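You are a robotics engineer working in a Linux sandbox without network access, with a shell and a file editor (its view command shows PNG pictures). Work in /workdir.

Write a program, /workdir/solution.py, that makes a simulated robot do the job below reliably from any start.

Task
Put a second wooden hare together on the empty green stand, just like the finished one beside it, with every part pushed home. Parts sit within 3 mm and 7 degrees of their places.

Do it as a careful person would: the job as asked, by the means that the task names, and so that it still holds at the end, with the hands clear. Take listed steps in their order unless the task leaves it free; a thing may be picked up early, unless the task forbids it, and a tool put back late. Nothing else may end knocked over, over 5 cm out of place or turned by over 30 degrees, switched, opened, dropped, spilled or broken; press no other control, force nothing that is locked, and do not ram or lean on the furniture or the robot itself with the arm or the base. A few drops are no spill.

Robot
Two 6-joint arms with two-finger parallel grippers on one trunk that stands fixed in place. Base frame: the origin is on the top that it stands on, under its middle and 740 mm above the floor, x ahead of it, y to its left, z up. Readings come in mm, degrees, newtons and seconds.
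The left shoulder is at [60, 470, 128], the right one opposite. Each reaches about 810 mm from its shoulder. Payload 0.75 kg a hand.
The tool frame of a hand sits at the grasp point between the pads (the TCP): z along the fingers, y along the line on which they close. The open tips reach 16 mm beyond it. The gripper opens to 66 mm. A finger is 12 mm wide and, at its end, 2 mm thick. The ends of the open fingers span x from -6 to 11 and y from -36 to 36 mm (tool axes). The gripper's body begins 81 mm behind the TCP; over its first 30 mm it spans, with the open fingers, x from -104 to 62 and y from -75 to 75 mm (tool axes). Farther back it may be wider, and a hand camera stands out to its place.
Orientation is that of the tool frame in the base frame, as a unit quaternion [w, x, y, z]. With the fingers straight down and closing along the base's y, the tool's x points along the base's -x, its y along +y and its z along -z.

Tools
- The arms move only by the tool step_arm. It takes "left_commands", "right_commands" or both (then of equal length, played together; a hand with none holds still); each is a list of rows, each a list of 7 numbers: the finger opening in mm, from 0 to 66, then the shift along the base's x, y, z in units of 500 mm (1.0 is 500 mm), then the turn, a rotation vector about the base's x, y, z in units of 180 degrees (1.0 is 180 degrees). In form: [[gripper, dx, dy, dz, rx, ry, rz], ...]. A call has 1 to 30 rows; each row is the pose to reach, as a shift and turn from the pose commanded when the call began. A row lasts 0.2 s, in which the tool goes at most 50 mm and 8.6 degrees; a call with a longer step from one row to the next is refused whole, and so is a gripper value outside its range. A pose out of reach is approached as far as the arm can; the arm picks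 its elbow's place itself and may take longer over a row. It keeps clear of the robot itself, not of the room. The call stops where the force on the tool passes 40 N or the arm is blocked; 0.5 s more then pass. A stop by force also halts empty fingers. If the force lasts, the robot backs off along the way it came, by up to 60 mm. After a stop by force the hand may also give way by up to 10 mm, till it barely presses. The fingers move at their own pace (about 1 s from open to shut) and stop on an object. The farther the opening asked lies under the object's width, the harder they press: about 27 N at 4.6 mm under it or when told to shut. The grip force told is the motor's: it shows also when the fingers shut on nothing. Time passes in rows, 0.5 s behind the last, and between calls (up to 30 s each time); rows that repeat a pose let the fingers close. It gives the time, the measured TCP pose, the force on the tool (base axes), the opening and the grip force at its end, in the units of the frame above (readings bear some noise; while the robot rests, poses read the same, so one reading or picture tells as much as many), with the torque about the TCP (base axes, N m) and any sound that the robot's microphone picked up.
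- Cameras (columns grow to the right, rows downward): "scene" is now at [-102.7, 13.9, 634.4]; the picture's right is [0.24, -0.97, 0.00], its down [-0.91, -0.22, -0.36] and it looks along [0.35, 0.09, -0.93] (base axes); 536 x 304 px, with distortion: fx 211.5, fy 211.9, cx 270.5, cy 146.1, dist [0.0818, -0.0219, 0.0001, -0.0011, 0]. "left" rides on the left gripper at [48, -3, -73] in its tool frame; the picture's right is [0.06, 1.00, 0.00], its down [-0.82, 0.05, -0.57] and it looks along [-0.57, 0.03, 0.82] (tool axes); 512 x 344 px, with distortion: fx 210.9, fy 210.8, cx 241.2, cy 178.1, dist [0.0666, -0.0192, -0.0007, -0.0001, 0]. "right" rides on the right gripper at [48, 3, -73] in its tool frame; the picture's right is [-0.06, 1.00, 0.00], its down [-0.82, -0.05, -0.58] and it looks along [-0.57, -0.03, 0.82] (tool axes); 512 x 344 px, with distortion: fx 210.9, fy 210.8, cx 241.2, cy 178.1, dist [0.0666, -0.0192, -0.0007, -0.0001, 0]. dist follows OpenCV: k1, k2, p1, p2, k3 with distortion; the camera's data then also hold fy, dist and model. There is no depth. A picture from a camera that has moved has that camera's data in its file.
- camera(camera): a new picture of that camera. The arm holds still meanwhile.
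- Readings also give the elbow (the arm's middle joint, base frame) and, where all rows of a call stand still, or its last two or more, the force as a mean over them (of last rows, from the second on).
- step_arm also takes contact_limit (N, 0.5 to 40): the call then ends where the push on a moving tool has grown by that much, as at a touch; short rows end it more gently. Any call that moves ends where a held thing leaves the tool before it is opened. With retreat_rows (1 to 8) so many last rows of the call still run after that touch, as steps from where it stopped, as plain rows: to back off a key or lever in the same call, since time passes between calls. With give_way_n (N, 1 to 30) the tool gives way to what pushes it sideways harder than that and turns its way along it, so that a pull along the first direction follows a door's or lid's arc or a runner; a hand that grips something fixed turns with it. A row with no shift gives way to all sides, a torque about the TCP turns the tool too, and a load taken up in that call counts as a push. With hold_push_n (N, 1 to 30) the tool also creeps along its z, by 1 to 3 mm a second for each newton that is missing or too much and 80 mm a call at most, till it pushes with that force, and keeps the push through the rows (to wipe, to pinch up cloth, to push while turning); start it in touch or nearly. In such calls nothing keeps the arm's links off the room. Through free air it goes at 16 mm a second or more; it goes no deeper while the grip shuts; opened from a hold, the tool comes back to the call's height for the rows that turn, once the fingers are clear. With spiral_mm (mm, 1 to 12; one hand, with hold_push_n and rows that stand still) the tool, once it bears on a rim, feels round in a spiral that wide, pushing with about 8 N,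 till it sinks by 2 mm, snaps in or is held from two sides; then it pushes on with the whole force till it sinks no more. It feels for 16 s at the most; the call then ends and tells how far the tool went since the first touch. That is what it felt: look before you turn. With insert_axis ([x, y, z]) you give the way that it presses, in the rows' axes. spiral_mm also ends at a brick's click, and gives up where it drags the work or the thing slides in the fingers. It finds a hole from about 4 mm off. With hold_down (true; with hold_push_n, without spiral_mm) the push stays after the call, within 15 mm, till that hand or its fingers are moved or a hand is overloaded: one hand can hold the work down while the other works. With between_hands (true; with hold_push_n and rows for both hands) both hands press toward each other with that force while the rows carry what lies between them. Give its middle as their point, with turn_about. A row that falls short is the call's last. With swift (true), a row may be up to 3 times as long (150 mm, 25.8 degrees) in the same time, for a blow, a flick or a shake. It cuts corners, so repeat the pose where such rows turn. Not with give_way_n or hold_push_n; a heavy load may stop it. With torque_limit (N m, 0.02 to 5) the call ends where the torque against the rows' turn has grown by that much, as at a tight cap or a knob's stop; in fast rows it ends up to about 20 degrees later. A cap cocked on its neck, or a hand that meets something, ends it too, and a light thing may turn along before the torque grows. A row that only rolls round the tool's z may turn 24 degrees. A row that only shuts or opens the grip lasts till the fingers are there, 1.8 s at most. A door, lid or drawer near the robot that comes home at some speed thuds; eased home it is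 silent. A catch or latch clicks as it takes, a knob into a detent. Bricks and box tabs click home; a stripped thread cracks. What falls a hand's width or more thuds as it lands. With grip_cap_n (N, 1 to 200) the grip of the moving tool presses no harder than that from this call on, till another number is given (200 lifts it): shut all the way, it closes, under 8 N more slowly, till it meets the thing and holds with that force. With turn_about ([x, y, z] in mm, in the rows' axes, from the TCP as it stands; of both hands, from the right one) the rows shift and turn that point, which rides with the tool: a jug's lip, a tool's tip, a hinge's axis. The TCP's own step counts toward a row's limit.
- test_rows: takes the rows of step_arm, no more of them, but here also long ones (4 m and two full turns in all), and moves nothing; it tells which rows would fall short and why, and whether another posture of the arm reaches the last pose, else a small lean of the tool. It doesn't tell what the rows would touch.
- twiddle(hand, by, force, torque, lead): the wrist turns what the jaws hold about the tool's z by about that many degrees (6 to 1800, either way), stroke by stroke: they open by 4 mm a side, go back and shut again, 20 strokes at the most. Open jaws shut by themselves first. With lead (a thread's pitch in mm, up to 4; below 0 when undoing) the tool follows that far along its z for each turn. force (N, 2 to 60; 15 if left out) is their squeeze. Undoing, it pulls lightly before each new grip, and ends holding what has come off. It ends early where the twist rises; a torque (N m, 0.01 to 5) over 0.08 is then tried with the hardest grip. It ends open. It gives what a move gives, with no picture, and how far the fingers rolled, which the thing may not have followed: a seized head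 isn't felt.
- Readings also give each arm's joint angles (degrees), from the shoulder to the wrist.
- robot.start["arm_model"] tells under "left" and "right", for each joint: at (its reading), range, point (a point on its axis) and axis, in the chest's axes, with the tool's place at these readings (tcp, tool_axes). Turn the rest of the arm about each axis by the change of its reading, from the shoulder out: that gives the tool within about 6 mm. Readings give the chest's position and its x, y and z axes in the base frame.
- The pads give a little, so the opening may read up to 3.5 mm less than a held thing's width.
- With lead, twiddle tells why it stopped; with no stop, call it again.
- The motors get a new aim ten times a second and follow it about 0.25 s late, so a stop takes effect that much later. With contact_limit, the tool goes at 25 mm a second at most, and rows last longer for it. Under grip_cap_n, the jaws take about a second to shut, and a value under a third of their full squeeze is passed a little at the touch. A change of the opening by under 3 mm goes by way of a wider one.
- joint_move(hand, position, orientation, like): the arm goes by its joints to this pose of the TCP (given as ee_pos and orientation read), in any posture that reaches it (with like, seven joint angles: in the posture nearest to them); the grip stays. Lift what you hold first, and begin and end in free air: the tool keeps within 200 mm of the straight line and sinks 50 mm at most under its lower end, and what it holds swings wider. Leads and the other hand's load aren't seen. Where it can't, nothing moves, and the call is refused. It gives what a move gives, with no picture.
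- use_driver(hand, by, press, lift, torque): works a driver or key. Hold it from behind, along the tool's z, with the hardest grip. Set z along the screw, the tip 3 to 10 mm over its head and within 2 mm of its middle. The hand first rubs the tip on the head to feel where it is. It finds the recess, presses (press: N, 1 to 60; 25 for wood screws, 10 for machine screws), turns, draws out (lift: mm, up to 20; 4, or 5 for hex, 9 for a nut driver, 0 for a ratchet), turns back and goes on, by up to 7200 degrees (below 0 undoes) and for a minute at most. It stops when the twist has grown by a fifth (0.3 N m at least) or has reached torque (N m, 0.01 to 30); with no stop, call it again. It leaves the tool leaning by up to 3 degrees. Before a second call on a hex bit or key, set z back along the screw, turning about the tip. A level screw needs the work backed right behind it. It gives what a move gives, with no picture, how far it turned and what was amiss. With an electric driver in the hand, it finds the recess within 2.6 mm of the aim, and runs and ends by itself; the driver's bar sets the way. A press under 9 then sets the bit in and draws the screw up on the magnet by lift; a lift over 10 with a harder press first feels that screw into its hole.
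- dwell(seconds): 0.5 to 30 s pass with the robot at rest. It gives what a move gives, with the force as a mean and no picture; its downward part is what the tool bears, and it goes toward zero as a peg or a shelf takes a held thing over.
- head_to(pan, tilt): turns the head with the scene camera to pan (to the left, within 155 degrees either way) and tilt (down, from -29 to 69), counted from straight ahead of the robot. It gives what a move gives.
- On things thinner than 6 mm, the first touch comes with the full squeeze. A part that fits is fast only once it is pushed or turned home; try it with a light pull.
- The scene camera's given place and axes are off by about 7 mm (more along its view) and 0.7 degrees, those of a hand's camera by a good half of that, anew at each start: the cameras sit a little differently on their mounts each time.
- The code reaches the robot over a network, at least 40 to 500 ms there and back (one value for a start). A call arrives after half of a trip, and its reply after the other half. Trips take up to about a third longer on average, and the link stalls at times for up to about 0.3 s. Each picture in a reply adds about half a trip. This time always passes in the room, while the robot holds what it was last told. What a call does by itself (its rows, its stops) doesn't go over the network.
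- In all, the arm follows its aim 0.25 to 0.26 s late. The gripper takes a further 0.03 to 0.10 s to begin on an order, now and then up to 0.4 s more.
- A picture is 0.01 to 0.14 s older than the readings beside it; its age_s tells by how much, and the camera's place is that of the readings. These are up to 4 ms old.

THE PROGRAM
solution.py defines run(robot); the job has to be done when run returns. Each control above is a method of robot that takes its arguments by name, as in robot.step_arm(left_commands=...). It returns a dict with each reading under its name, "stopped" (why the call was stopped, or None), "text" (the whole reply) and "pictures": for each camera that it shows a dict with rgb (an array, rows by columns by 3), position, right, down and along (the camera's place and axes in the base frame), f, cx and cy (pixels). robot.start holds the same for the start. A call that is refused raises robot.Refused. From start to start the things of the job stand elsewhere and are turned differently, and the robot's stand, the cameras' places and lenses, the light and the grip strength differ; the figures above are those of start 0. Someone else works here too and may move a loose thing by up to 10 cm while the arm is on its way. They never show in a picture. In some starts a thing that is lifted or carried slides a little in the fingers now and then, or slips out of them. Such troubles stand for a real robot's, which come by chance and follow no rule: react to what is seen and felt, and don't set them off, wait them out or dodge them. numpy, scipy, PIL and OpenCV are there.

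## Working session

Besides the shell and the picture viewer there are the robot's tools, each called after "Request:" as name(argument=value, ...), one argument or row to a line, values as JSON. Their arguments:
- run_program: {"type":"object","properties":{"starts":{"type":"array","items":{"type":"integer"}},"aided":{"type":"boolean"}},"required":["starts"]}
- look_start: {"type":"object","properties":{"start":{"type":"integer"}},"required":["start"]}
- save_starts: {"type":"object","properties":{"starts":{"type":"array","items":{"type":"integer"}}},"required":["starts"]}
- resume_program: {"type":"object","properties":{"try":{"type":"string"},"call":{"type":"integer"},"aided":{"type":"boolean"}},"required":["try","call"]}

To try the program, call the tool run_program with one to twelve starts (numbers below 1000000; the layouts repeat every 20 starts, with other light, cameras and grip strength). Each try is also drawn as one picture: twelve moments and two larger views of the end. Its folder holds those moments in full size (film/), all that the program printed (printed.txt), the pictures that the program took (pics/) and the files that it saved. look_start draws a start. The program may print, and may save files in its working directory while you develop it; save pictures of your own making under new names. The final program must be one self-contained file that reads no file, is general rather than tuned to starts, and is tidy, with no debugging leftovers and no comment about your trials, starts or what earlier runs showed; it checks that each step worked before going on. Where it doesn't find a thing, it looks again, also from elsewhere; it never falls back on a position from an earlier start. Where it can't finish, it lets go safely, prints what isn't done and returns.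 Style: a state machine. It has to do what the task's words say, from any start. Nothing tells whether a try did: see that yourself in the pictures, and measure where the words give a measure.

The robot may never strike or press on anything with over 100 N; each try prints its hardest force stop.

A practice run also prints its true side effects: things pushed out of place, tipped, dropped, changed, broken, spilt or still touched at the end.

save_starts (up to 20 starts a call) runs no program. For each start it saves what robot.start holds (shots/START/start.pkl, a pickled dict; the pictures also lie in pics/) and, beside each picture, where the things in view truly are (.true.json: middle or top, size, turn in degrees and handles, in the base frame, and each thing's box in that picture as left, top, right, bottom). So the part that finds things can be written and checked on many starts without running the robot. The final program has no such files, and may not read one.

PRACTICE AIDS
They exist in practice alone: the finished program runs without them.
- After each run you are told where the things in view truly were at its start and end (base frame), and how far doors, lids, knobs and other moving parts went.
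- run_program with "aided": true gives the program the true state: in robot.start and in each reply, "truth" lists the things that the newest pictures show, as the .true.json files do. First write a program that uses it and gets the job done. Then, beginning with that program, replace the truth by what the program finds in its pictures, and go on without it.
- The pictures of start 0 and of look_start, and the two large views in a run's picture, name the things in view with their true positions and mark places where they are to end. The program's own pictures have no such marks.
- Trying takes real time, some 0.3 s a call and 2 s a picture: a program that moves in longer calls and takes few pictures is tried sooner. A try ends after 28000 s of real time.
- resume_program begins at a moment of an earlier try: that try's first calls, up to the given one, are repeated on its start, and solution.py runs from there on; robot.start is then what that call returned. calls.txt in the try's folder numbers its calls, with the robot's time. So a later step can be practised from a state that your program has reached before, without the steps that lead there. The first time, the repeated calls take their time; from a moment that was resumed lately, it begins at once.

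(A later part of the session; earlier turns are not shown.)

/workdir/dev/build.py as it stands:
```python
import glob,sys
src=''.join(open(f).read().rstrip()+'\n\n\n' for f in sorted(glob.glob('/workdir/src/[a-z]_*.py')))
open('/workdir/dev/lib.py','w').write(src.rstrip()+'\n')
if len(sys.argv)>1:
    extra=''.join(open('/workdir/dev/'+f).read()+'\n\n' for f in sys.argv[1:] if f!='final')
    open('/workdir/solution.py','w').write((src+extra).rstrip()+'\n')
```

```bash
cd /workdir; cat src/h_finder.py
```

```text
# ---------------------------------------------------------------- finding things

ON_TABLE = (20, 20, 1, 0.3, 0.3, 20)
NEARBY = (4, 4, 3, 0.6, 0.6, 2.5)
IN_FINGERS = (1.2, 0.6, 1.2, 1.5, 3, 1.5)
# Scores of a fit: for a thing that is known to be there, for one that may not be, and for one that leaves no doubt.
FAINT, SEEN, PLAIN = 0.14, 0.22, 0.4
TWISTS = np.arange(-45, 45, 0.5)
PART_PAINTS = sorted({kind.paint for kind in KINDS})
FIELD = np.stack(np.meshgrid(np.arange(-100, 560, 4.0), np.arange(-480, 481, 4.0), [0.0], indexing="ij"), -1)[:, :, 0]
# Views of the stand for the right arm, mirrored for the left: shift of the aim, azimuth, elevation, distance.
SURVEY = (((0, 0), 60, 65, 270), ((0, 0), 10, 60, 230), ((20, -130), 0, 75, 290), ((0, -120), 90, 65, 280),
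          ((0, 0), 90, 88, 240), ((0, 0), 130, 50, 250), ((40, -40), 185, 65, 260), ((30, -130), 180, 80, 280))


class Finder:
    """Takes the pictures and keeps the room's knowledge up to date."""

    def __init__(self, robot, room):
        self.robot, self.room = robot, room
        self.head_error, self.head_tint = np.eye(4), BOARD_TINT
        self.clutter = 0

    def overview(self, pan=0):
        """A picture from the head, with both arms out of the way."""
        self.room.park_both()
        self.robot.head_to(pan=pan, tilt=68)
        picture = Picture(self.robot.camera(camera="scene")["pictures"]["scene"], self.head_tint)
        picture.pose = self.head_error @ picture.pose
        picture.bystanders = [shape for arm in self.room.arms for shape in arm.shapes()] + self.room.fixtures()
        return picture

    def look_at(self, point, earlier=(), others=(), distance=190, elevation=45):
        """A list with a close picture of a point, from a side that adds to the earlier ones; empty if there is no way."""
        room, eyes = self.room, [picture.pose[:3, 3] for picture in earlier]
        for arm, joints in islice(room.lookouts(room.arms, point, eyes, others, distance, elevation), 5):
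            try:
                arm.grip = MAX_OPENING
                room.park(room.other(arm))
                room.go(arm, joints, 20)
                return [arm.look()]
            except Blocked:
                continue
        return []

    def look_round(self, point, count, others=(), distance=190, elevation=45):
        pictures = []
        for _ in range(count):
            pictures += self.look_at(point, pictures, others, distance, elevation)
        return pictures

    # ---- the stand, the finished hare and the board

    def find_stands(self, picture):
        """Finds the empty stand and the finished hare roughly. Returns whether it did."""
        count, labels, stats, centres = cv2.connectedComponentsWithStats(np.uint8(picture.paints[GREEN] > 127))
        places = [picture.on_level(centres[k], STAND_TOP) for k in range(1, count) if stats[k, cv2.CC_STAT_AREA] > 60]
        places = [place for place in places if norm(place) < 800]
        found = []
        for shape, reach in ((STAND, 20), (FINISHED_HARE, 60)):
            poses = [shift(*place[:2]) @ spin for place in places for spin in spins(24)]
            poses = shortlist([picture], shape, poses, grid(reach, 4), 4, band=6)
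            best = poses and best_fit([picture], shape, poses, stiffness((9, 9, 6, 0.7, 0.7, 9)), reaches=(3, 2, 1.5))
            if not best or best.score < FAINT:
                return False
            found.append(levelled(best.pose))
            places = [place for place in places if norm((place - found[0][:3, 3])[:2]) > 70]
        stand, self.room.model = found
        # From this far off the empty stand looks much the same from either end; it faces as the finished one does.
        self.room.stand = max((stand @ spin for spin in spins(2)), key=lambda pose: pose[:3, 0] @ self.room.model[:3, 0])
        self.room.board = self.room.stand @ shift(5)
        return True

    def calibrate(self):
        """Looks at the stand from many sides with each hand. Returns the pictures, or None if it saw too little."""
        room, sightings, pictures = self.room, [], []
        first_guess = room.stand
        for arm in room.arms:
            arm.find_fingers([arm.look()])
            own = []
            for (dx, dy), azimuth, elevation, distance in SURVEY:
                target = room.stand[:3, 3] + [dx, dy * arm.sign, 10]
                try:
                    room.travel(arm, arm.viewpoint(target, azimuth * arm.sign, elevation, distance), 35)
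                except Blocked:
                    continue
                picture, others = arm.look(), [(FINISHED_HARE, room.model)]
                own.append(picture)
                if len(own) == 1:
                    arm.gauge()
                pose = slide([picture], STAND, room.stand, grid(60, 4), others, 7)[1]
                found = fit([picture], STAND, pose, stiffness((15, 15, 15, 4, 4, 4)), others, (10, 7, 5, 3, 2, 1.5, 1.5))
                if found.score > 0.35 and found.count > 80:
                    weight = np.linalg.cholesky(loosened(found.information / 2, [0.3] * 3 + [0.15] * 3)).T
                    sightings.append((arm, picture.joints, inverse(picture.pose) @ found.pose, weight))
                    room.stand = calibrate(room.arms, sightings, first_guess)
            if sum(sighting[0] is arm for sighting in sightings) < 4:
                return None
            arm.find_fingers(own)
            room.stand = calibrate(room.arms, sightings, first_guess)
            arm.tint = board_tint([arm.place(picture) for picture in own], room.stand @ shift(5))
            pictures += own
        for picture in pictures:
            picture.arm.place(picture).balance(picture.arm.tint)
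        correction = room.stand @ inverse(first_guess)
        room.model = correction @ room.model
        room.board = self.measure(pictures, BOARD, correction @ room.board)
        pictures.insert(0, self.calibrate_head())
        room.model = self.measure(pictures, FINISHED_HARE, room.model)
        return pictures

    def calibrate_head(self):
        """Corrects the head camera's pose and tint by the stand and the board. Returns its picture."""
        picture, things = self.overview(), joined([(BOARD, self.room.board), (STAND, self.room.stand)])
        pose = slide([picture], things, np.eye(4), grid(40, 3), band=6)[1]
        error = inverse(fit([picture], things, pose, stiffness((9, 9, 9, 0.8, 0.8, 1)), reaches=(4, 3, 2, 1.5, 1.5)).pose)
        picture.pose, self.head_error = error @ picture.pose, error @ self.head_error
        self.head_tint = board_tint([picture], self.room.board)
        picture.balance(self.head_tint)
        return picture

    def measure(self, pictures, shape, pose, reach=24):
        """The pose of one of the big things that stand level on the table."""
        others = [thing for thing in self.room.things() if thing[0] is not shape]
        pose = slide(pictures, shape, pose, grid(reach, 3), others, 4)[1]
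        return levelled(fit(pictures, shape, pose, stiffness(ON_TABLE), others, (8, 5, 3, 2, 1.5)).pose)

    # ---- loose parts

    def take_stock(self):
        """Forgets the parts that are no longer where they were, and follows the stand. Returns the overview."""
        room, picture = self.room, self.overview()
        room.stand = levelled(room.stand)
        room.loose = [part for part in room.loose if room.hidden(part.middle, picture.pose[:3, 3], picture.bystanders)
                      or vote([picture], [part.kind.paint], part.middle + grid(7, 2)[None], []).max() > 0.2]
        pose = slide([picture], room.hare, room.stand, grid(120, 4), band=6)[1]
        if norm(difference(pose, room.stand)[:3]) > 12:
            room.stand = shortlist([picture], room.hare, [pose @ spin for spin in spins(36)], grid(12, 3), 1, band=6)[0]
            room.stand = self.measure([picture] + self.look_round(room.stand[:3, 3], 2, distance=260), room.hare, room.stand)
        if not room.missing():
            self.clutter = maximum_filter(self.blobs([picture]), (1, 5, 5)).clip(0)
        return picture

    def blobs(self, pictures):
        """For each paint of the parts, how much it stands out at each point of the field."""
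        room = self.room
        ground, known = FIELD + room.support(FIELD)[..., None] * Z, room.things() + [(BOARD, room.board)]
        votes = np.max([vote(pictures, PART_PAINTS, ground + height * Z, known) for height in (6, 20)], 0)
        return gaussian_filter(votes, (0, 1.3, 1.3)) - gaussian_filter(votes, (0, 12, 12))

    def spots(self, pictures, clutter):
        """Places that show the paint of a missing part, the likeliest first: strength, point and kinds."""
        room, spots, blobs, wanted = self.room, [], self.blobs(pictures) - clutter, self.room.missing(PLAIN)
        for layer, row, column in np.argwhere((blobs == maximum_filter(blobs, (1, 9, 9))) & (blobs > 0.1)):
            point, kinds = FIELD[row, column], [kind for kind in wanted if kind.paint == PART_PAINTS[layer]]
            if kinds and all(norm((point - arm.shoulder)[:2]) > ARM_BASE.high[0] + 15 for arm in room.arms):
                spots.append((blobs[layer, row, column], point + (room.support(point) + 12) * Z, kinds))
        for slot in RACK_SLOTS if EAR in wanted else ():
            point = carry(room.board @ slot, EAR.shape.middle)
            if all(norm(part.middle - point) > 10 for part in room.loose):
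                spots.append((0.12 + 2 * vote(pictures, [EAR.paint], point + grid(3, 1.5)[None], []).max(), point, [EAR]))
        return sorted(spots, key=itemgetter(0), reverse=True)

    def search(self, pictures, patience, clutter=0):
        """Inspects the likeliest spots till all parts are known for sure, or till too many spots have held none."""
        room, tried = self.room, []
        while room.missing(PLAIN) and patience:
            spots = [(strength, point, kinds) for strength, point, kinds in self.spots(pictures, clutter)
                     if not any(paint == kinds[0].paint and norm(point - earlier) < 20 for paint, earlier in tried)]
            if not spots:
                break
            room.unknown = [point for strength, point, _ in spots if strength > 0.3]
            _, point, kinds = spots[0]
            tried.append((kinds[0].paint, point))
            patience -= not self.inspect(point, kinds)
        room.unknown, wanted = [], room.missing(PLAIN)
        room.loose = [part for part in room.loose if part.score >= PLAIN or part.kind in wanted]

    def sweep(self):
        """Hand pictures that together cover the table round the board."""
        points = [carry(self.room.board, [x, y, 0]) for y, x in product((-300, -100, 100, 300), (-120, 120))]
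        return [picture for point in points for picture in self.look_at(point, distance=280, elevation=70)]

    def inspect(self, point, kinds):
        """Looks at a spot from two sides and notes the part that lies there. Returns whether there is one."""
        room = self.room
        others = room.things() + room.fixtures()
        pictures = self.look_round(point, 2, others)
        for picture in pictures:
            picture.paints = picture.paints * (1 - cover(picture, room.things()))
        if not pictures:
            return False
        options = [(self.identify(pictures, kind, point), kind) for kind in kinds]
        found, kind = max(options, key=lambda option: evidence(option[0]))
        for other in kinds if FAINT < found.score < PLAIN and len(pictures) > 1 else ():
            propped = self.identify_propped(pictures, other, point)
            if propped.score > 0.3 and evidence(propped) > evidence(found) + 10:
                found, kind = propped, other
        if found.score < SEEN or found.count < 40 or clearance([(kind.shape, found.pose)], room.things()) < -5:
            return False
        certainty = loosened(found.information, (2.5, 2.5, 2, 0.7, 0.7, 0.7))
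        room.loose.append(self.squared(Part(kind, found.pose, certainty, score=found.score)))
        return True

    def identify(self, pictures, kind, point):
        """The best fit of a kind of part near a point, among all the ways in which it can lie."""
        room, shape = self.room, kind.shape
        beyond = np.abs(carry(inverse(room.board), point)[:2]) - BOARD.high[:2]
        outward = room.board[:3, beyond.argmax()] * np.sign(carry(inverse(room.board), point)[beyond.argmax()])
        attitudes = [spin @ resting(shape, up) for up, _ in kind.rests for spin in spins(18)]
        if abs(beyond.max()) < 50:
            attitudes += [turn(np.cross(Z, outward), lean) @ pose for lean in (10, 22) for pose in attitudes[:18]]
        poses = [shift(*point[:2]) @ attitude for attitude in attitudes]
        for reach, step, keep in ((32, 4, 30), (4.5, 1.5, 8)):
            poses = shortlist(pictures, shape, [room.laid(shape, pose) for pose in poses], grid(reach, step), keep, band=1 + step / 2)
        if kind is EAR:
            poses += [slide(pictures, shape, room.board @ slot, grid(6, 1.5))[1] for slot in RACK_SLOTS
                      if norm(carry(room.board @ slot, shape.middle) - point) < 30]
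        return self.refine(pictures, shape, poses, stiffness((6, 6, 2, 8, 8, 12)))

    def identify_propped(self, pictures, kind, point):
        """The best fit of a kind of part near a point, in any attitude in which something may prop it up."""
        shape = kind.shape
        place = shift(*triangulate(pictures, kind.paint, point, 0.7 * shape.radius))
        poses = [place @ frame(attitude, -attitude @ shape.middle) for attitude in Rotation.random(700, 0).as_matrix()]
        poses = shortlist(pictures, shape, poses, cloud(14, 4.5), 16, band=4)
        poses = [nudge(pose, np.r_[0, 0, 0, lean], shape.middle) for pose in poses for lean in cloud(12, 12)]
        found = self.refine(pictures, shape, shortlist(pictures, shape, poses, cloud(5, 2), 10), stiffness((6, 6, 6, 12, 12, 12)))
        gap = clearance([(shape, found.pose)], self.room.floor() + self.room.things())
        return found if -6 < gap < 5 else found._replace(score=0)

    def refine(self, pictures, shape, poses, prior):
        """The best fit near one of these poses, or turned from there about the shape's own axis."""
        others = self.room.things() + [(BOARD, self.room.board)]
        found = best_fit(pictures, shape, poses, prior, others, (5, 3, 2, 1.5))
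        found = best_fit(pictures, shape, [found.pose @ spin for spin in spins(12)], prior, others, (5, 3, 2, 1.5))
        return fit(pictures, shape, found.pose, prior, others, (2.5, 1.5, 1.5))

    def squared(self, part):
        """The feet and the collar are alike on both faces, and an ear in the rack is turned just as the rack is."""
        if part.kind in (FEET, COLLAR) and part.pose[2, 2] < 0:
            part.pose = nudge(part.pose, np.r_[0, 0, 0, 180 * part.pose[:3, 0]], part.kind.shape.middle)
        for slot in RACK_SLOTS if part.kind is EAR else ():
            error = difference(self.room.board @ slot, part.pose, EAR.shape.middle)
            if norm(error[:3]) < 8 and angle_between(part.pose[:3, 2], Z) < 20:
                part.pose = nudge(part.pose, error * [0, 0, 0, 1, 1, 1], EAR.shape.middle)
                part.certainty = part.certainty + stiffness((99, 99, 99, 0.5, 0.5, 0.5))
                part.engaged = True
        return part

    def see_loose(self, arm, part):
        """Refines a loose part's pose from where the hand is. Returns the score of the fit."""
        picture, shape = arm.look(), part.kind.shape
        others = self.room.things(part) + [(BOARD, self.room.board)]
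        found = best_fit([picture], shape, [part.pose, slide([picture], shape, part.pose, grid(7, 1), others)[1]],
                         part.certainty, others)
        part.pose, part.certainty = found.pose, loosened(found.information, (0.7, 0.7, 0.7, 0.3, 0.3, 0.3))
        self.squared(part).score = max(part.score, found.score)
        return found.score

    def free_spots(self, picture, part):
        """Flat places with room round them, where a part can be set down."""
        room, spots = self.room, []
        things = room.things(part) + room.fixtures()
        holders = carry(room.board, [piece.middle for piece in BOARD.pieces[1:]])
        for x, y in product((-135, -45, 45, 135), range(-220, 221, 40)):
            spot = carry(room.board, [x, y, 0])
            firm = abs(x) < BOARD.high[0] or vote([picture], [OAK], spot + grid(40, 8)[None], []).min() > 0.1
            gap = min(clearance([(UNKNOWN_PART, shift(*spot))], things, 60), norm(holders - spot).min() - 50)
            if firm and gap > 10:
                spots.append((abs(spot[1]) / 4 - gap, spot))
        return [spot for _, spot in sorted(spots, key=itemgetter(0))[:6]]

    # ---- the held part and the hare

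    def post_watcher(self, arm, point, hands, earlier):
        """Brings the other camera to see a point from a new side, clear of this arm at these poses. Returns its arm."""
        room = self.room
        busy = [shape for hand in hands for shape in arm.shapes(arm.joints_for(hand), arm.opening + 16)]
        others = room.things() + room.fixtures() + arm.shapes(arm.joints_for(hands[0]))[:4]
        eyes = [arm.camera_at(arm.joints)[:3, 3], *earlier]
        for watcher, joints in islice(room.lookouts([room.other(arm)], point, eyes, others, 165, 27, busy), 4):
            try:
                watcher.grip = MAX_OPENING
                room.go(watcher, joints, 20)
                return watcher
            except Blocked:
                continue
        return None

    def watch(self, arm, watcher):
        """Pictures from the hand that watches, if there is one, and from the hand at work."""
        pictures = [hand.look() for hand in (arm, watcher) if hand][::-1]
        if watcher:
            pictures[0].bystanders = arm.shapes()[:4]
        return self.agree(pictures, arm.shapes()[4:])

    def find_hare(self, picture, others):
        """The pose in which a picture shows the unfinished hare, or None."""
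        room = self.room
        others = [*others, *(thing for thing in room.things() if thing[0] is not room.hare)]
        found = fit([picture], room.hare, room.stand, stiffness(NEARBY), others)
        if found.score < PLAIN:
            planes = grid(16, 1.6), grid(12, 1.5) @ picture.pose[:3, :3].T
            poses = [slide([picture], room.hare, room.stand, offsets, others)[1] for offsets in planes]
            poses += shortlist([picture], room.hare, [room.stand @ turn(Z, angle) for angle in (-21, -14, -7, 7, 14, 21)],
                               planes[0], 1, others)
            found = best_fit([picture], room.hare, [found.pose, *poses], stiffness(NEARBY), others)
        return found.pose if found.score > FAINT and found.count > 40 else None

    def agree(self, pictures, others=()):
        """Takes the hare's pose from the last picture, and corrects the poses of the other pictures by it."""
        room, kept = self.room, pictures[-1:]
        for picture in pictures[::-1]:
            pose = self.find_hare(picture, others)
            if pose is not None and picture is pictures[-1]:
                room.stand = pose
            elif pose is not None:
                picture.pose = room.stand @ inverse(pose) @ picture.pose
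                kept.insert(0, picture)
        return kept

    def view_hare(self, point, count, distance, without=None):
        """Pictures of a point of the hare from several sides."""
        room = self.room
        others = [(assembly([entry for entry in room.fitted if entry != without]), room.stand)] if without else []
        return self.agree(self.look_round(point, count, others + room.things()[1:] + room.fixtures(), distance, 30))

    def firmness(self, part, hand):
        """Information matrix of a held part's pose. The egg's twist is left to the sight of its peg."""
        untwisted = stiffness((99, 99, 99, 99, 99, 0.1), hand @ part.in_hand)
        return stiffness(IN_FINGERS, hand) + untwisted * (part.kind is EGG)

    def see_held(self, pictures, part):
        """Measures how a part sits in the fingers of the hand that took the last picture, also after it has slid."""
        hand, shape = pictures[-1].arm.hand, part.kind.shape
        others, prior = self.room.things() + [(BOARD, self.room.board)], self.firmness(part, hand)
        expected = hand @ part.in_hand

        def merit(option):
            change = difference(option.pose, expected, shape.middle)
            return evidence(option) - 8 - norm(change[:3]) / 2 - norm(change[3:]) / 5 if option.score > 0.3 else -np.inf

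        found = fit(pictures, shape, expected, prior, others)
        if found.score < PLAIN:
            offsets = grid(14, 1.5)[:, [0, 2, 1]] @ hand[:3, :3].T
            poses = (nudge(expected, np.r_[0, 0, 0, angle * hand[:3, 1]], shape.middle) for angle in range(-48, 49, 6))
            moved = max((fit(pictures, shape, pose, prior, others) for pose in shortlist(pictures, shape, poses, offsets, 3, others, 1.2)),
                        key=merit)
            found = moved if merit(moved) > evidence(found) else found
        if part.kind in (BODY, HEAD):
            backward = fit(pictures, shape, found.pose @ turn(Z, 180), prior, others)
            found = backward if evidence(backward) > evidence(found) + 10 else found
        part.pose = found.pose if found.score > FAINT else expected
        if part.kind is EGG:
            self.see_peg(pictures, part, others)
        part.in_hand = inverse(hand) @ part.pose

    def see_peg(self, pictures, egg, others):
        """Finds how the egg's square peg is turned, which its round shell does not show."""
        tip = carry(egg.pose, EGG.joint)
        if tip[2] < self.room.support(tip) + 1:
            return
        found = best_fit(pictures, EGG_PEG, [egg.pose @ turn(Z, angle) for angle in range(-45, 45, 15)],
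                         stiffness((0.3, 0.3, 0.3, 0.3, 0.3, 15), egg.pose), others + [(EGG_SHELL, egg.pose)], (3, 2, 2, 1.5, 1.5))
        apart = (TWISTS - heading(inverse(egg.pose) @ found.pose) + 45) % 90 - 45
        votes = 0.75 * egg.twists + (0.01 + found.score * found.count) * np.exp(-0.5 * (apart / 4) ** 2)
        egg.pose, egg.twists = egg.pose @ turn(Z, TWISTS[votes.argmax()]), np.roll(votes, len(votes) // 2 - votes.argmax())

    def see_seat(self, arm, watcher, number):
        """Measures the held part and its seat together. Returns the seat's pose."""
        room, part, pictures = self.room, arm.load, self.watch(arm, watcher)
        self.see_held(pictures, part)
        host, others = HOSTS.get(part.kind), room.things()[1:]
        if host:
            others.append((assembly([entry for entry in room.fitted if entry[0] is not host]), room.stand))
        shape, place = (host.shape, host.seats[0]) if host else (room.hare, np.eye(4))
        guesses = [(shape, room.stand @ place, stiffness((1, 1, 1, 0.5, 0.5, 3 if host else 0.5))),
                   (part.kind.shape, part.pose, self.firmness(part, arm.hand))]
        base, held = fit_together(pictures, guesses, others, (3, 2, 1.5))
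        if min(base.score, held.score) < FAINT:
            raise Blocked(f"lost sight of the {part.kind.name} or its seat")
        part.pose, part.in_hand = held.pose, inverse(arm.hand) @ held.pose
        return base.pose @ inverse(place) @ part.kind.seats[number]

    def judge(self, pictures, kind, number):
        """Measures one part of the hare against the rest. Returns its fit, and how far it stands out of its seat."""
        room, seat = self.room, kind.seats[number]
        rest = assembly([entry for entry in room.fitted if entry != (kind, number)])
        prior = stiffness(np.r_[0.8 + 3 * np.abs(kind.way), 3, 3, 4], room.stand @ seat)
        results = []
        for out in range(0, int(kind.travel) + 5, 4):
            guesses = [(rest, room.stand, stiffness(NEARBY)), (kind.shape, room.stand @ seat @ shift(*-out * kind.way), prior)]
            stand, found = fit_together(pictures, guesses, room.things()[1:])
            results.append((found, -(inverse(stand.pose @ seat) @ found.pose)[:3, 3] @ kind.way))
            if found.score > PLAIN:
                break
        return max(results, key=lambda result: evidence(result[0]))
```

```bash
cd /workdir; cat src/f_room.py src/g_planner.py; cat /tmp/bash_jobs.1000/435ef0b057ba/stdout | tail -8; tail -5 runs/fake_start9/log.txt
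```

```text
# ---------------------------------------------------------------- the room

# The table, and the space behind and beside the robot, which the arms stay out of.
BOUNDS = Shape([(piece, OAK) for piece in (
    box(-900, 900, -1200, 1200, -50, 0), box(-900, -230, -1200, 1200, 0, 900),
    box(-900, 900, 620, 1200, 0, 150), box(-900, 900, -1200, -620, 0, 150))])
BOUNDS.skin = np.zeros((0, 3))
# Views of a point: elevation, distance beyond the one that is wished for, and squint.
LOOKOUTS = [(30, 0, 27), (45, 0, 27), (60, 10, 27), (30, 35, 27), (45, 40, 27), (60, 50, 27), (75, 40, 27), (60, 110, 27),
            (80, 120, 27), *product((20, 32), (20, 50, 80, 120), (12,)), (45, 80, 12), (45, 120, 12)]


@dataclass(eq=False)
class Part:
    kind: Kind
    pose: np.ndarray                # where it lies
    certainty: np.ndarray           # information matrix of that pose
    engaged: bool = False           # whether it sits in a slot or on a peg
    score: float = 1.0              # the best fit that it has given
    in_hand: np.ndarray = None      # while it is held: its pose in the hand's frame,
    width: float = 0.0              # the opening of the fingers,
    twists: np.ndarray = 0.0        # and for the egg, the votes for each twist of its peg

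    @property
    def middle(self):
        return carry(self.pose, self.kind.shape.middle)


class Room:
    """What is known to stand where, and the ways that keep clear of it."""

    def __init__(self, arms):
        self.arms = arms
        self.stand = self.board = self.model = None
        self.loose, self.unknown = [], []
        self.fitted, self.hare = [], STAND

    def set_fitted(self, fitted):
        self.fitted, self.hare = fitted, assembly(fitted)

    def free_seats(self, kind):
        return [number for number in range(len(kind.seats)) if (kind, number) not in self.fitted]

    def found(self, kind, score=0.0):
        return [part for part in self.loose if part.kind is kind and part.score >= score]

    def missing(self, score=0.0):
        """The kinds of which a part is needed but not yet found, with at least this score."""
        return [kind for kind in KINDS if len(self.found(kind, score)) < len(self.free_seats(kind))]

    def floor(self):
        return [(BOUNDS, np.eye(4))] + [(BOARD, self.board)] * (self.board is not None)

    def things(self, without=None):
        standing = [(self.hare, self.stand), (FINISHED_HARE, self.model)]
        standing += [(part.kind.shape, part.pose) for part in self.loose if part is not without and part.in_hand is None]
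        return [thing for thing in standing if thing[1] is not None]

    def other(self, arm):
        return self.arms[self.arms[0] is arm]

    def fixtures(self):
        return [(TRUNK, np.eye(4))] + [(ARM_BASE, shift(*arm.shoulder[:2])) for arm in self.arms]

    def obstacles(self, without=None):
        unknown = [(UNKNOWN_PART, shift(*spot[:2])) for spot in self.unknown]
        return self.floor() + self.things(without) + self.fixtures() + unknown

    def support(self, points):
        """Height of the table, the board or the stand under each point."""
        def over(shape, pose):
            return (np.abs(carry(inverse(pose), points)[..., :2]) < shape.high[:2]).all(-1)

        return np.maximum(over(BOARD, self.board) * BOARD_TOP, over(STAND, self.stand) * STAND_TOP)

    def laid(self, shape, pose):
        """A pose raised or lowered till the shape touches what is under it."""
        points = carry(pose, shape.skin)
        return shift(z=(self.support(points) - points[:, 2]).max()) @ pose

    def route(self, arm, goal, margin):
        """Postures that lead to the goal clear of everything, or None."""
        def raised(joints, height):
            hand = arm.hand_at(joints)
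            inward = unit(np.r_[(arm.shoulder - hand[:3, 3])[:2], 0])
            for pull in range(0, 200, 20):
                lifted = arm.joints_for(shift(*(height * Z + pull * inward)) @ hand)
                if lifted[2] > 30:
                    lifted[5] = joints[5] if abs(lifted[5] - joints[5]) > 90 else lifted[5]
                    return lifted.clip(JOINT_RANGE[:, 0] + 3, JOINT_RANGE[:, 1] - 3)
            return joints

        def clear(a, b):
            sweep = np.abs(b - a) @ [9, 8, 7, 4, 4, 2]
            for share in np.random.default_rng(0).permutation(np.linspace(0, 1, int(sweep / 20) + 2)):
                shapes = arm.shapes(a + (b - a) * share, opening)
                need = min(margin, *(gap + norm(difference(shapes[0][1], hand)[:3]) / 8 for hand, gap in ends))
                if clearance(shapes, obstacles, need) < need:
                    return False
            return True

        opening = max(arm.opening, arm.grip)
        obstacles = self.obstacles() + self.other(arm).shapes()
        ends = [(arm.hand_at(joints), clearance(arm.shapes(joints, opening), obstacles) - 2) for joints in (arm.joints, goal)]
        if ends[1][1] < -4:
            return None
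        if clear(arm.joints, goal):
            return [goal]
        heights = (0, 40, 80, 130, 190, 250)
        ups = {h: raised(arm.joints, h) if h else arm.joints for h in heights}
        downs = {h: raised(goal, h) if h else goal for h in heights}
        can_rise = lru_cache(None)(lambda h: not h or clear(arm.joints, ups[h]))
        can_sink = lru_cache(None)(lambda h: not h or clear(downs[h], goal))
        for up, down in sorted(product(heights, heights), key=sum)[1:]:
            if can_rise(up) and can_sink(down) and clear(ups[up], downs[down]):
                return [ups[up]] * (up > 0) + [downs[down]] * (down > 0) + [goal]
        chance = np.random.default_rng(0)
        for _ in range(100):
            via = arm.joints + (goal - arm.joints) * chance.random(6) + chance.normal([0, -12, -12, 0, 0, 0], 12)
            if arm.slack(via) > 3 and clear(arm.joints, via) and clear(via, goal):
                return [via, goal]
        return None

    def go(self, arm, goal, *margins):
        """Brings an arm to a posture, keeping the first of these margins that it can."""
        routes = (self.route(arm, goal, margin) for margin in margins if arm.slack(goal) > 0)
        route = next(filter(None, routes), None)
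        if route is None:
            raise Blocked("no clear way")
        arm.follow(route, settle=2)
        if norm(difference(arm.hand, arm.hand_at(goal))[:3]) > 25:
            raise Blocked("the arm fell short")

    def park(self, arm):
        if np.abs(arm.joints - arm.rest).max() > 4:
            self.go(arm, arm.rest, 30, 18, 10, 4)

    def park_both(self):
        """Parks the arms, first the one that has a wide way out."""
        for arm in sorted(self.arms, key=lambda arm: (self.route(arm, arm.rest, 30) is None, -arm.hand[2, 3])):
            self.park(arm)

    def travel(self, arm, hand, margin=18.0):
        """Parks the other arm and brings this one to a pose of the hand."""
        self.park(self.other(arm))
        self.go(arm, arm.joints_for(hand), margin, 0.6 * margin)

    def hidden(self, point, eye, others):
        """Whether one of these things stands between an eye and a point."""
        for shape, pose in others:
            back = inverse(pose)
            if any(ray_depth(piece, carry(back, eye), carry(back, [point]))[0] < 0.9 for piece in shape.pieces):
                return True
        return False

    def lookouts(self, arms, point, eyes, others, distance, elevation, busy=()):
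        """Arms and postures for a close look at a point: first those that add most to the views from these eyes."""
        options, obstacles = [], self.obstacles() + list(busy)
        for arm, azimuth, (slope, extra, squint) in product(arms, range(0, 360, 20), LOOKOUTS):
            hand = arm.viewpoint(point, azimuth, slope, distance + extra, squint)
            joints, eye = arm.joints_for(hand), carry(hand, inverse(arm.camera_to_hand)[:3, 3])
            if arm.slack(joints) > 5:
                apart = [angle_between(eye - point, earlier - point) for earlier in eyes]
                apart = min([70] + apart + [180 - angle for angle in apart])
                cost = extra / 30 + abs(slope - elevation) / 25 - apart / 12 + np.abs(joints - arm.joints).max() / 120
                options.append((cost, arm, joints, eye))
        for _, arm, joints, eye in sorted(options, key=itemgetter(0)):
            if not self.hidden(point, eye, others) and clearance(arm.shapes(joints, MAX_OPENING), obstacles, 18) >= 18:
                yield arm, joints
# ---------------------------------------------------------------- choosing grasps

APPROACH = 45.0
HOVER = 20.0
# Costs of setting a part down for a new grip: once, and of having to do so a second and a third time.
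DETOUR, SECOND_DETOUR, THIRD_DETOUR = 8.0, 30.0, 60.0


def cheapest(options, bound, cost, limit=np.inf):
    """The least cost under limit and its option, given a quick lower bound of the cost."""
    best = np.inf, None
    for least, option in sorted(((bound(*option), option) for option in options), key=itemgetter(0)):
        if least >= min(limit, best[0]):
            break
        price = cost(*option)
        if price < min(limit, best[0]):
            best = price, option
    return best


class Planner:
    """Works out how to take up one part and where to bring it: to a seat, or to a spot for a new grip."""

    def __init__(self, room, part, spots=(), setbacks=(), due=True):
        self.room, self.part, self.kind, self.setbacks, self.due = room, part, part.kind, setbacks, due
        self.obstacles = room.obstacles(part)
        self.holds = list(product(room.arms, self.kind.grasps))
        self.targets = [(number, spin) for number in room.free_seats(self.kind) for spin in spins(self.kind.turns)]
        self.stopovers = [(room.laid(self.kind.shape, shift(*spot) @ spin @ resting(self.kind.shape, up)), cost)
                          for up, cost in self.kind.rests if np.isfinite(cost) for spot in spots for spin in spins(12)]
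        for name in ("taking", "seat_bound", "seating", "onward_bound", "onward"):
            setattr(self, name, lru_cache(None)(getattr(self, name)))

    def awkwardness(self, arm, hand, *more):
        """The cost of having the hand at these poses, which lie close together; inf where it cannot be."""
        if hand[2, 2] > -0.4:
            return np.inf
        postures = [arm.joints_for(pose) for pose in (hand, *more)]
        slack = min(arm.slack(joints) for joints in postures)
        if slack < 3 or np.ptp(postures, axis=0).max() > 90:
            return np.inf
        misses = [difference(hand, tried) / [30, 30, 30, 20, 20, 20] for which, tried in self.setbacks if which is arm]
        return max(0, 1 - slack / 20) * 2 + sum(12 * np.exp(-miss @ miss) for miss in misses)

    def tightness(self, arm, hand, opening, obstacles):
        """The cost of coming to a pose along the fingers, between these things. An arm shies from its own base."""
        as_read = hand @ inverse(arm.tool(arm.joints_for(hand)) @ TOOL_TO_HAND)
        floor, gap, berth = clearance(hand_shapes(hand, opening), obstacles[:2], 2), 8.0, 32.0
        for back in (0, 15, APPROACH):
            shapes = arm.shapes(arm.joints_for(hand @ shift(z=-back)), opening)[:4]
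            gap = min(gap, clearance(shapes[:1], obstacles[2:], 8), clearance(shapes[1:], obstacles, 14) - 6,
                      clearance(shapes, [(TRUNK, as_read)], 8))
            berth = min(berth, clearance(shapes, [(ARM_BASE, shift(*arm.shoulder[:2]))], 32))
        return np.inf if min(gap, floor) < -2 else (1 - gap / 8) ** 2 * 4 + max(0, 1 - floor) * 4 + 1.5 * (32 - berth)

    def handling(self, arm, grasp, pose):
        """The cost and the finger opening for taking the part from a pose, or for leaving it there."""
        hand = pose @ grasp.hand
        cost = self.awkwardness(arm, hand, hand @ shift(z=-APPROACH), shift(z=30) @ hand)
        best = np.inf, 0
        for spare, extra in ((18, 0), (11, 0.6), (7, 1.5)) if np.isfinite(cost) else ():
            if best[0] > extra:
                opening = min(grasp.width + spare, MAX_OPENING)
                best = min(best, (self.tightness(arm, hand, opening, self.obstacles) + extra, opening))
        return cost + best[0], best[1]

    def taking(self, arm, grasp):
        return self.handling(arm, grasp, self.part.pose)

    def seated(self, number, spin):
        return self.room.stand @ self.kind.seats[number] @ spin

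    def fitting(self, arm, grasp, pose):
        """The cost of bringing the part into this seated pose."""
        hand = pose @ grasp.hand
        hover = pose @ shift(*-(self.kind.travel + HOVER) * self.kind.way) @ grasp.hand
        cost = self.awkwardness(arm, hand, hover, hand @ shift(z=-APPROACH))
        if np.isinf(cost):
            return cost
        hare = [(self.room.hare, self.room.stand)]
        shut, opened = hand_shapes(hand, grasp.width), hand_shapes(hand, grasp.width + 5)
        gap = min(clearance([shut[0], opened[0]], hare, 2), clearance(opened[1:], hare, 8) - 5)
        others = [thing for thing in self.obstacles if thing[0] is not self.room.hare]
        cost += max(0, 65 - arm.joints_for(hand)[2]) / 10
        return cost + self.tightness(arm, hand, grasp.width + 5, others) + (np.inf if gap < -1 else max(0, 1 - gap) * 3)

    def seat_bound(self, arm, grasp):
        return min(self.awkwardness(arm, self.seated(*target) @ grasp.hand) for target in self.targets)

    def seating(self, arm, grasp):
        """The cost of the best seat for this grasp, and that seat's number and spin."""
        return cheapest(self.targets, lambda *target: self.awkwardness(arm, self.seated(*target) @ grasp.hand),
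                        lambda *target: self.fitting(arm, grasp, self.seated(*target)))

    def direct(self):
        """The cost of the best way straight to a seat, and its arm and grasp."""
        def bound(arm, grasp):
            return grasp.cost + self.seat_bound(arm, grasp) + self.awkwardness(arm, self.part.pose @ grasp.hand)

        def cost(arm, grasp):
            seat = self.seating(arm, grasp)[0]
            return seat if np.isinf(seat) else seat + grasp.cost + self.taking(arm, grasp)[0]

        return cheapest(self.holds, bound, cost)

    @cached_property
    def upright_holds(self):
        """The holds in which the part can be turned upright, each with the cost of getting it into a seat."""
        return [(arm, grasp, grasp.cost + min(self.seating(arm, grasp)[0], SECOND_DETOUR))
                for arm, grasp in self.holds if np.isfinite(self.seat_bound(arm, grasp))]

    def onward_bound(self, stop):
        pose = self.stopovers[stop][0]
        return min([THIRD_DETOUR] + [rest + self.awkwardness(arm, pose @ grasp.hand) for arm, grasp, rest in self.upright_holds])

    def onward(self, stop):
        """The cost of the way on from a stopover."""
        pose = self.stopovers[stop][0]
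        return min(THIRD_DETOUR, cheapest(self.upright_holds, lambda arm, grasp, rest: rest + self.awkwardness(arm, pose @ grasp.hand),
                                          lambda arm, grasp, rest: rest + self.handling(arm, grasp, pose)[0], THIRD_DETOUR)[0])

    def detour(self, holds, limit):
        """The cost of the best way over a stopover for holds (arm, grasp, cost so far), and the hold and the stop."""
        def bound(arm, grasp, spent, stop):
            pose, risk = self.stopovers[stop]
            cost = spent + DETOUR + risk + self.awkwardness(arm, pose @ grasp.hand)
            return cost + self.onward_bound(stop) if cost < limit else np.inf

        def cost(arm, grasp, spent, stop):
            pose, risk = self.stopovers[stop]
            cost = spent + DETOUR + risk + self.handling(arm, grasp, pose)[0]
            return cost + self.onward(stop) if cost < limit else np.inf

        return cheapest([(*hold, stop) for hold in holds for stop in range(len(self.stopovers))], bound, cost, limit)

    def boxed_in(self):
        """Whether the hare will be in the way of taking up the part, once it has grown up to the part's turn."""
        hare = assembly([(kind, number) for kind in KINDS[:KINDS.index(self.kind) + 1] for number in range(len(kind.seats))][:-1])
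        grown = Planner(self.room, self.part)
        grown.obstacles.append((hare, self.room.stand))
        return all(grown.taking(*hold)[0] > 10 for hold in self.holds)

    def first_grip(self):
        """The arm, the grasp and the opening with which to take up the part, or None."""
        cost, hold = self.direct() if self.due else (np.inf, None)
        if cost > DETOUR + 2:
            holds = [(arm, grasp, grasp.cost / 2 + self.taking(arm, grasp)[0]) for arm, grasp in self.holds]
            holds = sorted((hold for hold in holds if np.isfinite(hold[2])), key=itemgetter(2))
            hold = self.detour(holds[:40], cost)[1] or hold
        return hold and (*hold[:2], self.taking(*hold[:2])[1])

    def destination(self, arm, planned, may_fit):
        """For the part as it sits in this hand: a seat's number and spin, or else a pose to set it down in."""
        grasp = Grasp(inverse(self.part.in_hand), self.part.width, 0)
        if norm(difference(grasp.hand, planned.hand) / [4, 4, 4, 8, 8, 8]) < 1:
            grasp = planned
        cost, target = self.seating(arm, grasp) if may_fit and self.due else (np.inf, None)
        choice = self.detour([(arm, grasp, 0)], cost)[1] if cost > DETOUR + 4 else None
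        return (None, self.stopovers[choice[-1]][0]) if choice else (target, None)
            r[k+'_joint angles']=np.insert(a.joints,2,0); r[k+'_gripper_width']=a.opening; r[k+'_force']=a.f
        return r
    def seat(s,p):
        for seat in p.kind.seats:
            for sp in spins(p.kind.turns):
                T=s.room.stand@seat@sp; d=difference(p.pose,T); way=T[:3,:3]@p.kind.way; out=-d[:3]@way
                if out<p.kind.travel and norm(np.cross(d[:3],way))<12 and norm(d[3:])<46: yield T,way,out,norm(np.cross(d[:3],way))<1.3 and norm(d[3:])<4
    def step_arm(s,**k):
[664]   inspect False
[671]    identify head at [ 96. 148.  12.] [140.8 159.2  25.7] h26.4 t91.6 0.04/176 pic[233, 234] 2.8s
[671]   inspect False
[696]    identify head at [360. 100.  12.] [340.1 112.3  24.5] h122.7 t89.0 0.05/187 pic[244, 245] 5.4s
[696]   inspect False
```

```bash
cd /workdir; grep -E "==|PRINT|Trace|Error|feed|inspect" runs/fake_start9/log.txt | cut -c1-150 | awk '{printf "%s | ", $0} END {print ""}' | sed 's/cpu=[0-9]*//g; s/t=[0-9]* //g' | cut -c1-4500
```

```text
[0] == survey   | [55]   inspect True | [60]   inspect True | [65]   inspect True | [70]   inspect True | [77]   inspect True | [83]   inspect True | [90]   inspect True | [95]   inspect True | [101]   inspect True | [101] == choose   | [104] == pick  feet | [115] == carry  feet | [115] == approach  feet | [120] == line_up  feet | [123] == enter  feet | [136] == push_home  feet | [149] == check  feet | [151] == choose   | [156] == pick  egg | [168] == carry  egg | [168] == approach  egg | [174] == line_up  egg | [177] == enter  egg | [189] == push_home  egg | [198] == check  egg | [200] == choose   | [205] == pick  body | [216] == carry  body | [216] == approach  body | [222] == line_up  body | [225] == enter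  body | [237] == push_home  body | [248] == check  body | [250] == choose   | [256] == pick  arm | [267] == carry  arm | [267] == approach  arm | [273] == line_up  arm | [276] == enter  arm | [284]    feed -6 20.2/0.3,-0.7/F0 18.6/0.0,0.7/F0 16.1/0.2,3.3/F0 14.2/-0.4,3.2/F0 12.0/-0.1,1.4/F0 9.8/-0.1,0.6/F0 7.6/0.1,0.3/F0 5.3/0.2,0.2/F0 stra | [290]    feed 4.5 3.0/0.2,0.1/F0 0.6/0.3,0.1/F0 -1.7/0.3,0.1/F0 -4.1/0.6,0.2/F0 strain 0.0 | [292] == push_home  arm | [304] == check  arm | [306] == choose   | [311] == pick  arm | [323] == carry  arm | [323] == approach  arm | [327] == line_up  arm | [330] == enter  arm | [337]    feed -6 17.9/0.0,-0.2/F0 15.7/0.0,-0.1/F0 13.5/0.0,-0.1/F0 11.3/0.0,-0.1/F0 9.1/0.0,-0.1/F0 6.9/0.0,-0.1/F0 4.7/0.0,-0.1/F0 strain 0.0 | [343]    feed 4.5 2.7/0.0,-0.1/F0 0.5/0.0,-0.1/F0 -1.7/0.0,-0.1/F0 -3.9/0.0,-0.1/F0 strain 0.0 | [345] == push_home  arm | [356] == check  arm | [358] == choose   | [362] == pick  collar | [373] == carry  collar | [373] == approach  collar | [378] == line_up  collar | [381] == enter  collar | [394] == push_home  collar | [406] == check  collar | [408] == choose   | [413] == pick  head | [424] == carry  head | [424] == approach  head | [429] == line_up  head | [432] == enter  head | [446] == push_home  head | [453] == check  head | [455] == examine  head | [461] == press  head | [461] == choose   | [470]   inspect False | [475]   inspect False | [501]   inspect False | [506]   inspect False | [511]   inspect False | [516]   inspect False | [521]   inspect False | [521] == examine  head | [526] == press  head | [526] == choose   | [534]   inspect False | [538]   inspect False | [565]   inspect False | [571]   inspect False | [577]   inspect False | [584]   inspect False | [589]   inspect False | [589] == examine  head |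 [594] == press  head | [594] == choose   | [601]   inspect False | [605]   inspect False | [631]   inspect False | [636]   inspect False | [641]   inspect False | [646]   inspect False | [651]   inspect False | [651] == examine  head | [656] == press  head | [656] == choose   | [664]   inspect False | [671]   inspect False | [696]   inspect False | [702]   inspect False | 
```

```bash
cd /workdir; kill -- -$(cat /tmp/bash_jobs.1000/435ef0b057ba/pid) 2>/dev/null; awk -F'[][]' '$2>=413 && $2<=476' runs/fake_start9/log.txt | cut -c1-220; sed -n 30,75p dev/fake.py | cut -c1-220
```

```text
[413]   stock pic 134 lost [] missing []
[413]   -> head [ 147.  -219.2   27.4] h26.6 t96.3 right w 46 open 64 cost 3.2 0.2 z [ 0.5  -0.39 -0.77]
[413] == pick t=545 cpu=307 head
[415]    loose True [-0.41  0.35  0.42  0.38 -0.38  0.43] 0.40/121 pic[135]
[417]    loose True [ 0.09  0.06 -0.2  -0.11  0.16 -0.07] 0.37/146 pic[136]
[421]    creep left 0.2 strain [0. 0. 0.] calls 4 F [0. 0. 0.]
[422]    grip 0.0 -> 45.3
[424]    held [ -1.05  -0.02   0.     0.32 -49.6   -0.1 ] 0.25/166 0.35/231 0.37/237 0.34/223 0.30/268 pic[137] w45.3 0.6s
[424] == carry t=558 cpu=309 head
[424]   -> (0, 0) False
[424] == approach t=558 cpu=309 head
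[427]    watcher (array([ 87., 150.,  64.]), 'own', array([-44., -40., 105.])) 1.2s
[429]    hare [-0.02  0.32  0.06  0.01  0.02  0.02] 0.68/368 pic[138] 0.2s
[429]    hare [ 0.27  0.01  0.34 -0.05  0.06 -0.01] 0.61/159 pic[139] 0.2s
[429]    held [-0.01 -0.03 -0.04  0.05 -0.05 -0.04] 0.32/331 0.33/327 0.32/331 0.31/337 0.30/349 pic[139, 138] w45.3 1.2s
[429]    joint base 0.67/166 [ 0.01 -0.    0.18  0.02  0.01  0.01] held 0.32/333 2.2s
[429]   sight out 31.53 aside [ 0.36 -0.1   0.  ] turn [ 0.17 -0.43  0.05]
[429] == line_up t=568 cpu=314 head
[432]    hare [-0.03 -0.   -0.06 -0.02  0.03 -0.01] 0.68/356 pic[140] 0.3s
[432]    hare [ 0.26 -0.12  0.39 -0.09  0.04  0.01] 0.61/159 pic[141] 0.3s
[432]    held [ 0.01  0.02 -0.01  0.08 -0.06  0.03] 0.33/332 0.34/325 0.31/290 0.28/293 0.31/348 pic[141, 140] w45.3 1.9s
[432]    joint base 0.67/163 [ 0.01  0.01  0.16  0.03 -0.02  0.07] held 0.33/333 3.2s
[432]   sight out 26.89 aside [-0.15  0.04  0.  ] turn [ 0.19 -0.29 -0.08]
[432] == enter t=570 cpu=317 head
[436]    thread -6 2:12.7/0.2/F0 2:10.5/0.2/F0 2:8.3/0.2/F0 2:6.1/0.2/F0 strain 0.0
[438]    hare [ 0.03  0.02 -0.06 -0.01  0.01  0.01] 0.70/337 pic[142] 0.4s
[438]    hare [ 0.19 -0.19  0.42 -0.09  0.04  0.05] 0.61/151 pic[143] 0.3s
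[438]    held [ 0.07 -0.05 -0.12  0.14  0.88 -0.15] 0.33/328 0.32/287 0.33/328 0.30/345 0.31/347 pic[143, 142] w45.3 2.0s
[438]    joint base 0.69/155 [-0.03 -0.01  0.25  0.07 -0.05  0.16] held 0.33/328 3.7s
[438]   sight out 18.19 aside [-0.4  -0.42  0.  ] turn [-1.79  0.75  0.06]
[444]    thread 4.5 456:6.3/0.3/F0 2:4.1/0.2/F0 2:1.9/0.2/F0 2:-0.3/0.2/F0 2:-2.5/0.2/F0 2:-4.7/0.3/F0 strain 0.0
[446]    hare [ 0.02  0.   -0.    0.01 -0.02  0.  ] 0.70/337 pic[144] 0.4s
[446]    hare [ 0.22 -0.19  0.42 -0.13  0.03  0.11] 0.65/126 pic[145] 0.3s
[446]    held [ 0.    0.01 -0.    0.08  0.05 -0.04] 0.31/347 0.32/289 0.33/329 0.29/343 0.31/372 pic[145, 144] w45.3 2.0s
[446]    joint base 0.73/140 [-0.05  0.01  0.2   0.04 -0.07  0.12] held 0.31/348 3.8s
[446]   sight out 7.32 aside [ 0.26 -0.21  0.  ] turn [-2.89  0.91  0.03]
[446] == push_home t=580 cpu=325 head
[449]    creep left 0.0 strain [ 0.  0. -0.] calls 3 F [0. 0. 0.]
[451]    hare [-0.02 -0.   -0.04 -0.04  0.07  0.03] 0.69/328 pic[146] 0.4s
[451]    hare [ 0.14 -0.17  0.5  -0.09  0.03  0.27] 0.62/104 pic[147] 0.3s
[451]    held [ 0.06  0.01 -0.05  0.18 -0.19 -0.11] 0.28/320 0.30/304 0.29/267 0.28/320 0.28/345 pic[147, 146] w45.3 1.9s
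[451]    joint base 0.74/145 [-0.09 -0.05  0.15  0.04 -0.08  0.04] held 0.29/314 3.6s
[451]   sight out -1.93 aside [ 0.37 -0.24  0.  ] turn [-0.03 -0.6   0.2 ]
[452]    grip 61.3 -> 61.3
[453] == check t=587 cpu=328 head
[455]    hare [-0.09 -0.05  0.23  0.05 -0.   -0.04] 0.50/408 pic[148] 0.4s
[455]    hare [ 0.38  0.    0.3  -0.11 -0.02  0.03] 0.29/235 pic[149] 2.9s
[455]    judge head 0 out 0.62 0.05/269 pic[149, 148] 4.3s
[455] == examine t=587 cpu=337 head
[461]    hare [-0.04 -0.04  0.13  0.11 -0.01  0.08] 0.51/521 pic[151] 0.3s
[461]    hare [ 0.07 -0.39 -0.13 -0.11 -0.07 -0.06] 0.49/584 pic[150] 0.3s
[461]    judge head 0 out 6.68 0.05/267 pic[150, 151] 2.1s
[461] == press t=603 cpu=343 head
[461] == choose t=603 cpu=343 
[464]   stock pic 152 lost [] missing ['head']
[470]    identify head at [ 136. -204.   12.] [ 117.  -227.1   26. ] h176.2 t93.4 0.09/172 pic[153, 154] 4.5s
[470]   inspect False
[475]    identify head at [484. 168.  12.] [488.8 163.9  22.4] h-47.9 t89.2 0.02/193 pic[155, 156] 4.0s
[475]   inspect False
    def step_arm(s,**k):
        s.calls+=1; stopped=None
        for side,a in s.arms.items():
            rows=k.get(side+'_commands')
            if not rows: continue
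            assert len(rows)<=30; last=np.zeros(6); c0=a.cmd; s.t+=.7+.2*len(rows)
            for r in rows:
                d=np.r_[np.array(r[1:4])*500,np.array(r[4:])*180]; e=difference(nudge(c0,d),nudge(c0,last)); last=d
                if norm(e[:3])>50 or norm(e[3:])>8.6 or np.isnan(d).any(): raise s.Refused('row too long')
                a.cmd=nudge(c0,d); q=a.solve(a.cmd); q=q+a.sag(q)
                if not np.isnan(q).any(): a.joints=np.clip(a.joints,q-.85*a.play(a.joints),q+.85*a.play(a.joints))
            a.f=np.zeros(3); p=a.held
            if p:
                p.pose=a.hand@p.grip; push=(s.room.laid(p.kind.shape,p.pose)[2,3]-p.pose[2,3])*Z; fits=list(s.seat(p))
                if fits:
                    T,way,out,ok=max(fits,key=lambda f:f[3]); p.inside=ok or getattr(p,'inside',False); push=way*min(0,out-(0 if p.inside else p.kind.travel-.7))
                else: p.inside=False; push=push*(push[2]>0)
                if norm(push)>0: a.joints=a.joints_for(shift(*push)@a.hand); a.f=push*1.4; p.pose=a.hand@p.grip
                if s.calls>=int(OPT.get('slip',1e9)) and p.pose[2,3]>100 and not fits:
                    OPT.pop('slip'); up=p.kind.rests[int(OPT.get('rest',-1))][0]; p.pose=s.room.laid(p.kind.shape,shift(330,-90)@turn(Z,rng.uniform(0,360))@resting(p.kind.shape,up)); a.held=None; stopped='the held thing 
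            g=rows[-1][0]
            if a.held and g>a.opening:
                p=a.held; a.held=None; fits=[f for f in s.seat(p) if p.inside]
                if fits: p.pose=fits[0][0]@shift(*-p.kind.way*(2 if p.kind is ARM else 0))
                else:
                    up=max((u for u,_ in p.kind.rests),key=lambda u:(p.pose[:3,:3]@unit(u))[2]); tilt=Rotation.align_vectors([Z],[p.pose[:3,:3]@unit(up)])[0].as_rotvec(degrees=True)
                    p.pose=s.room.laid(p.kind.shape,nudge(p.pose,np.r_[0,0,0,tilt],p.kind.shape.middle))
            if not a.held and g<a.opening:
                for p in s.room.loose:
                    L=carry(inverse(a.hand)@p.pose,p.kind.shape.skin); L=L[(np.abs(L[:,0])<8)&(L[:,2]<2)&(L[:,2]>-25)]
                    if len(L)>2 and np.abs(L[:,1]).max()<a.opening/2 and np.ptp(L[:,1])>g:
                        a.held=p; p.grip=shift(y=-(L[:,1].max()+L[:,1].min())/2)@inverse(a.hand)@p.pose; a.opening=np.ptp(L[:,1])-.8; p.inside=False; break
            if not a.held: a.opening=g
            if g==0 and not a.held:
                for p in s.room.loose:
                    if p.kind is ARM and clearance(a.shapes()[:1],[(ARM.shape,p.pose)])<.5:
                        for T,*_ in s.seat(p): p.pose=T
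        return s.reply(stopped)
    def head_to(s,pan,tilt): s.head=turn(Z,pan-s.head0[1])@s.head0[0]; return s.reply()
    def camera(s,camera):
        d=dict(s.start['pictures'][camera]); p=Picture(d); p.pose=s.head if camera=='scene' else s.arms[camera].camera_at(s.arms[camera].joints); eye=p.pose[:3,3]
        H,W=d['rgb'].shape[:2]; im=np.zeros((H*3,W*3,3),np.uint8); im[:]=COL[OAK]; items=[]
        things=[(BOARD,s.room.board),(STAND,s.room.stand),(FINISHED_HARE,s.room.model)]+[(q.kind.shape,q.pose) for q in s.room.loose]
        for a in s.room.arms: things+=a.shapes()[:2 if a.side==camera else 4]
        for sh,T in things:
            P=carry(T,sh.points)
```

```bash
cd /workdir/dev; python build.py hooks.py x3.py; rm -rf src_035; cp -r ../src src_035; pgrep -a python
```

```text
(no output)
```

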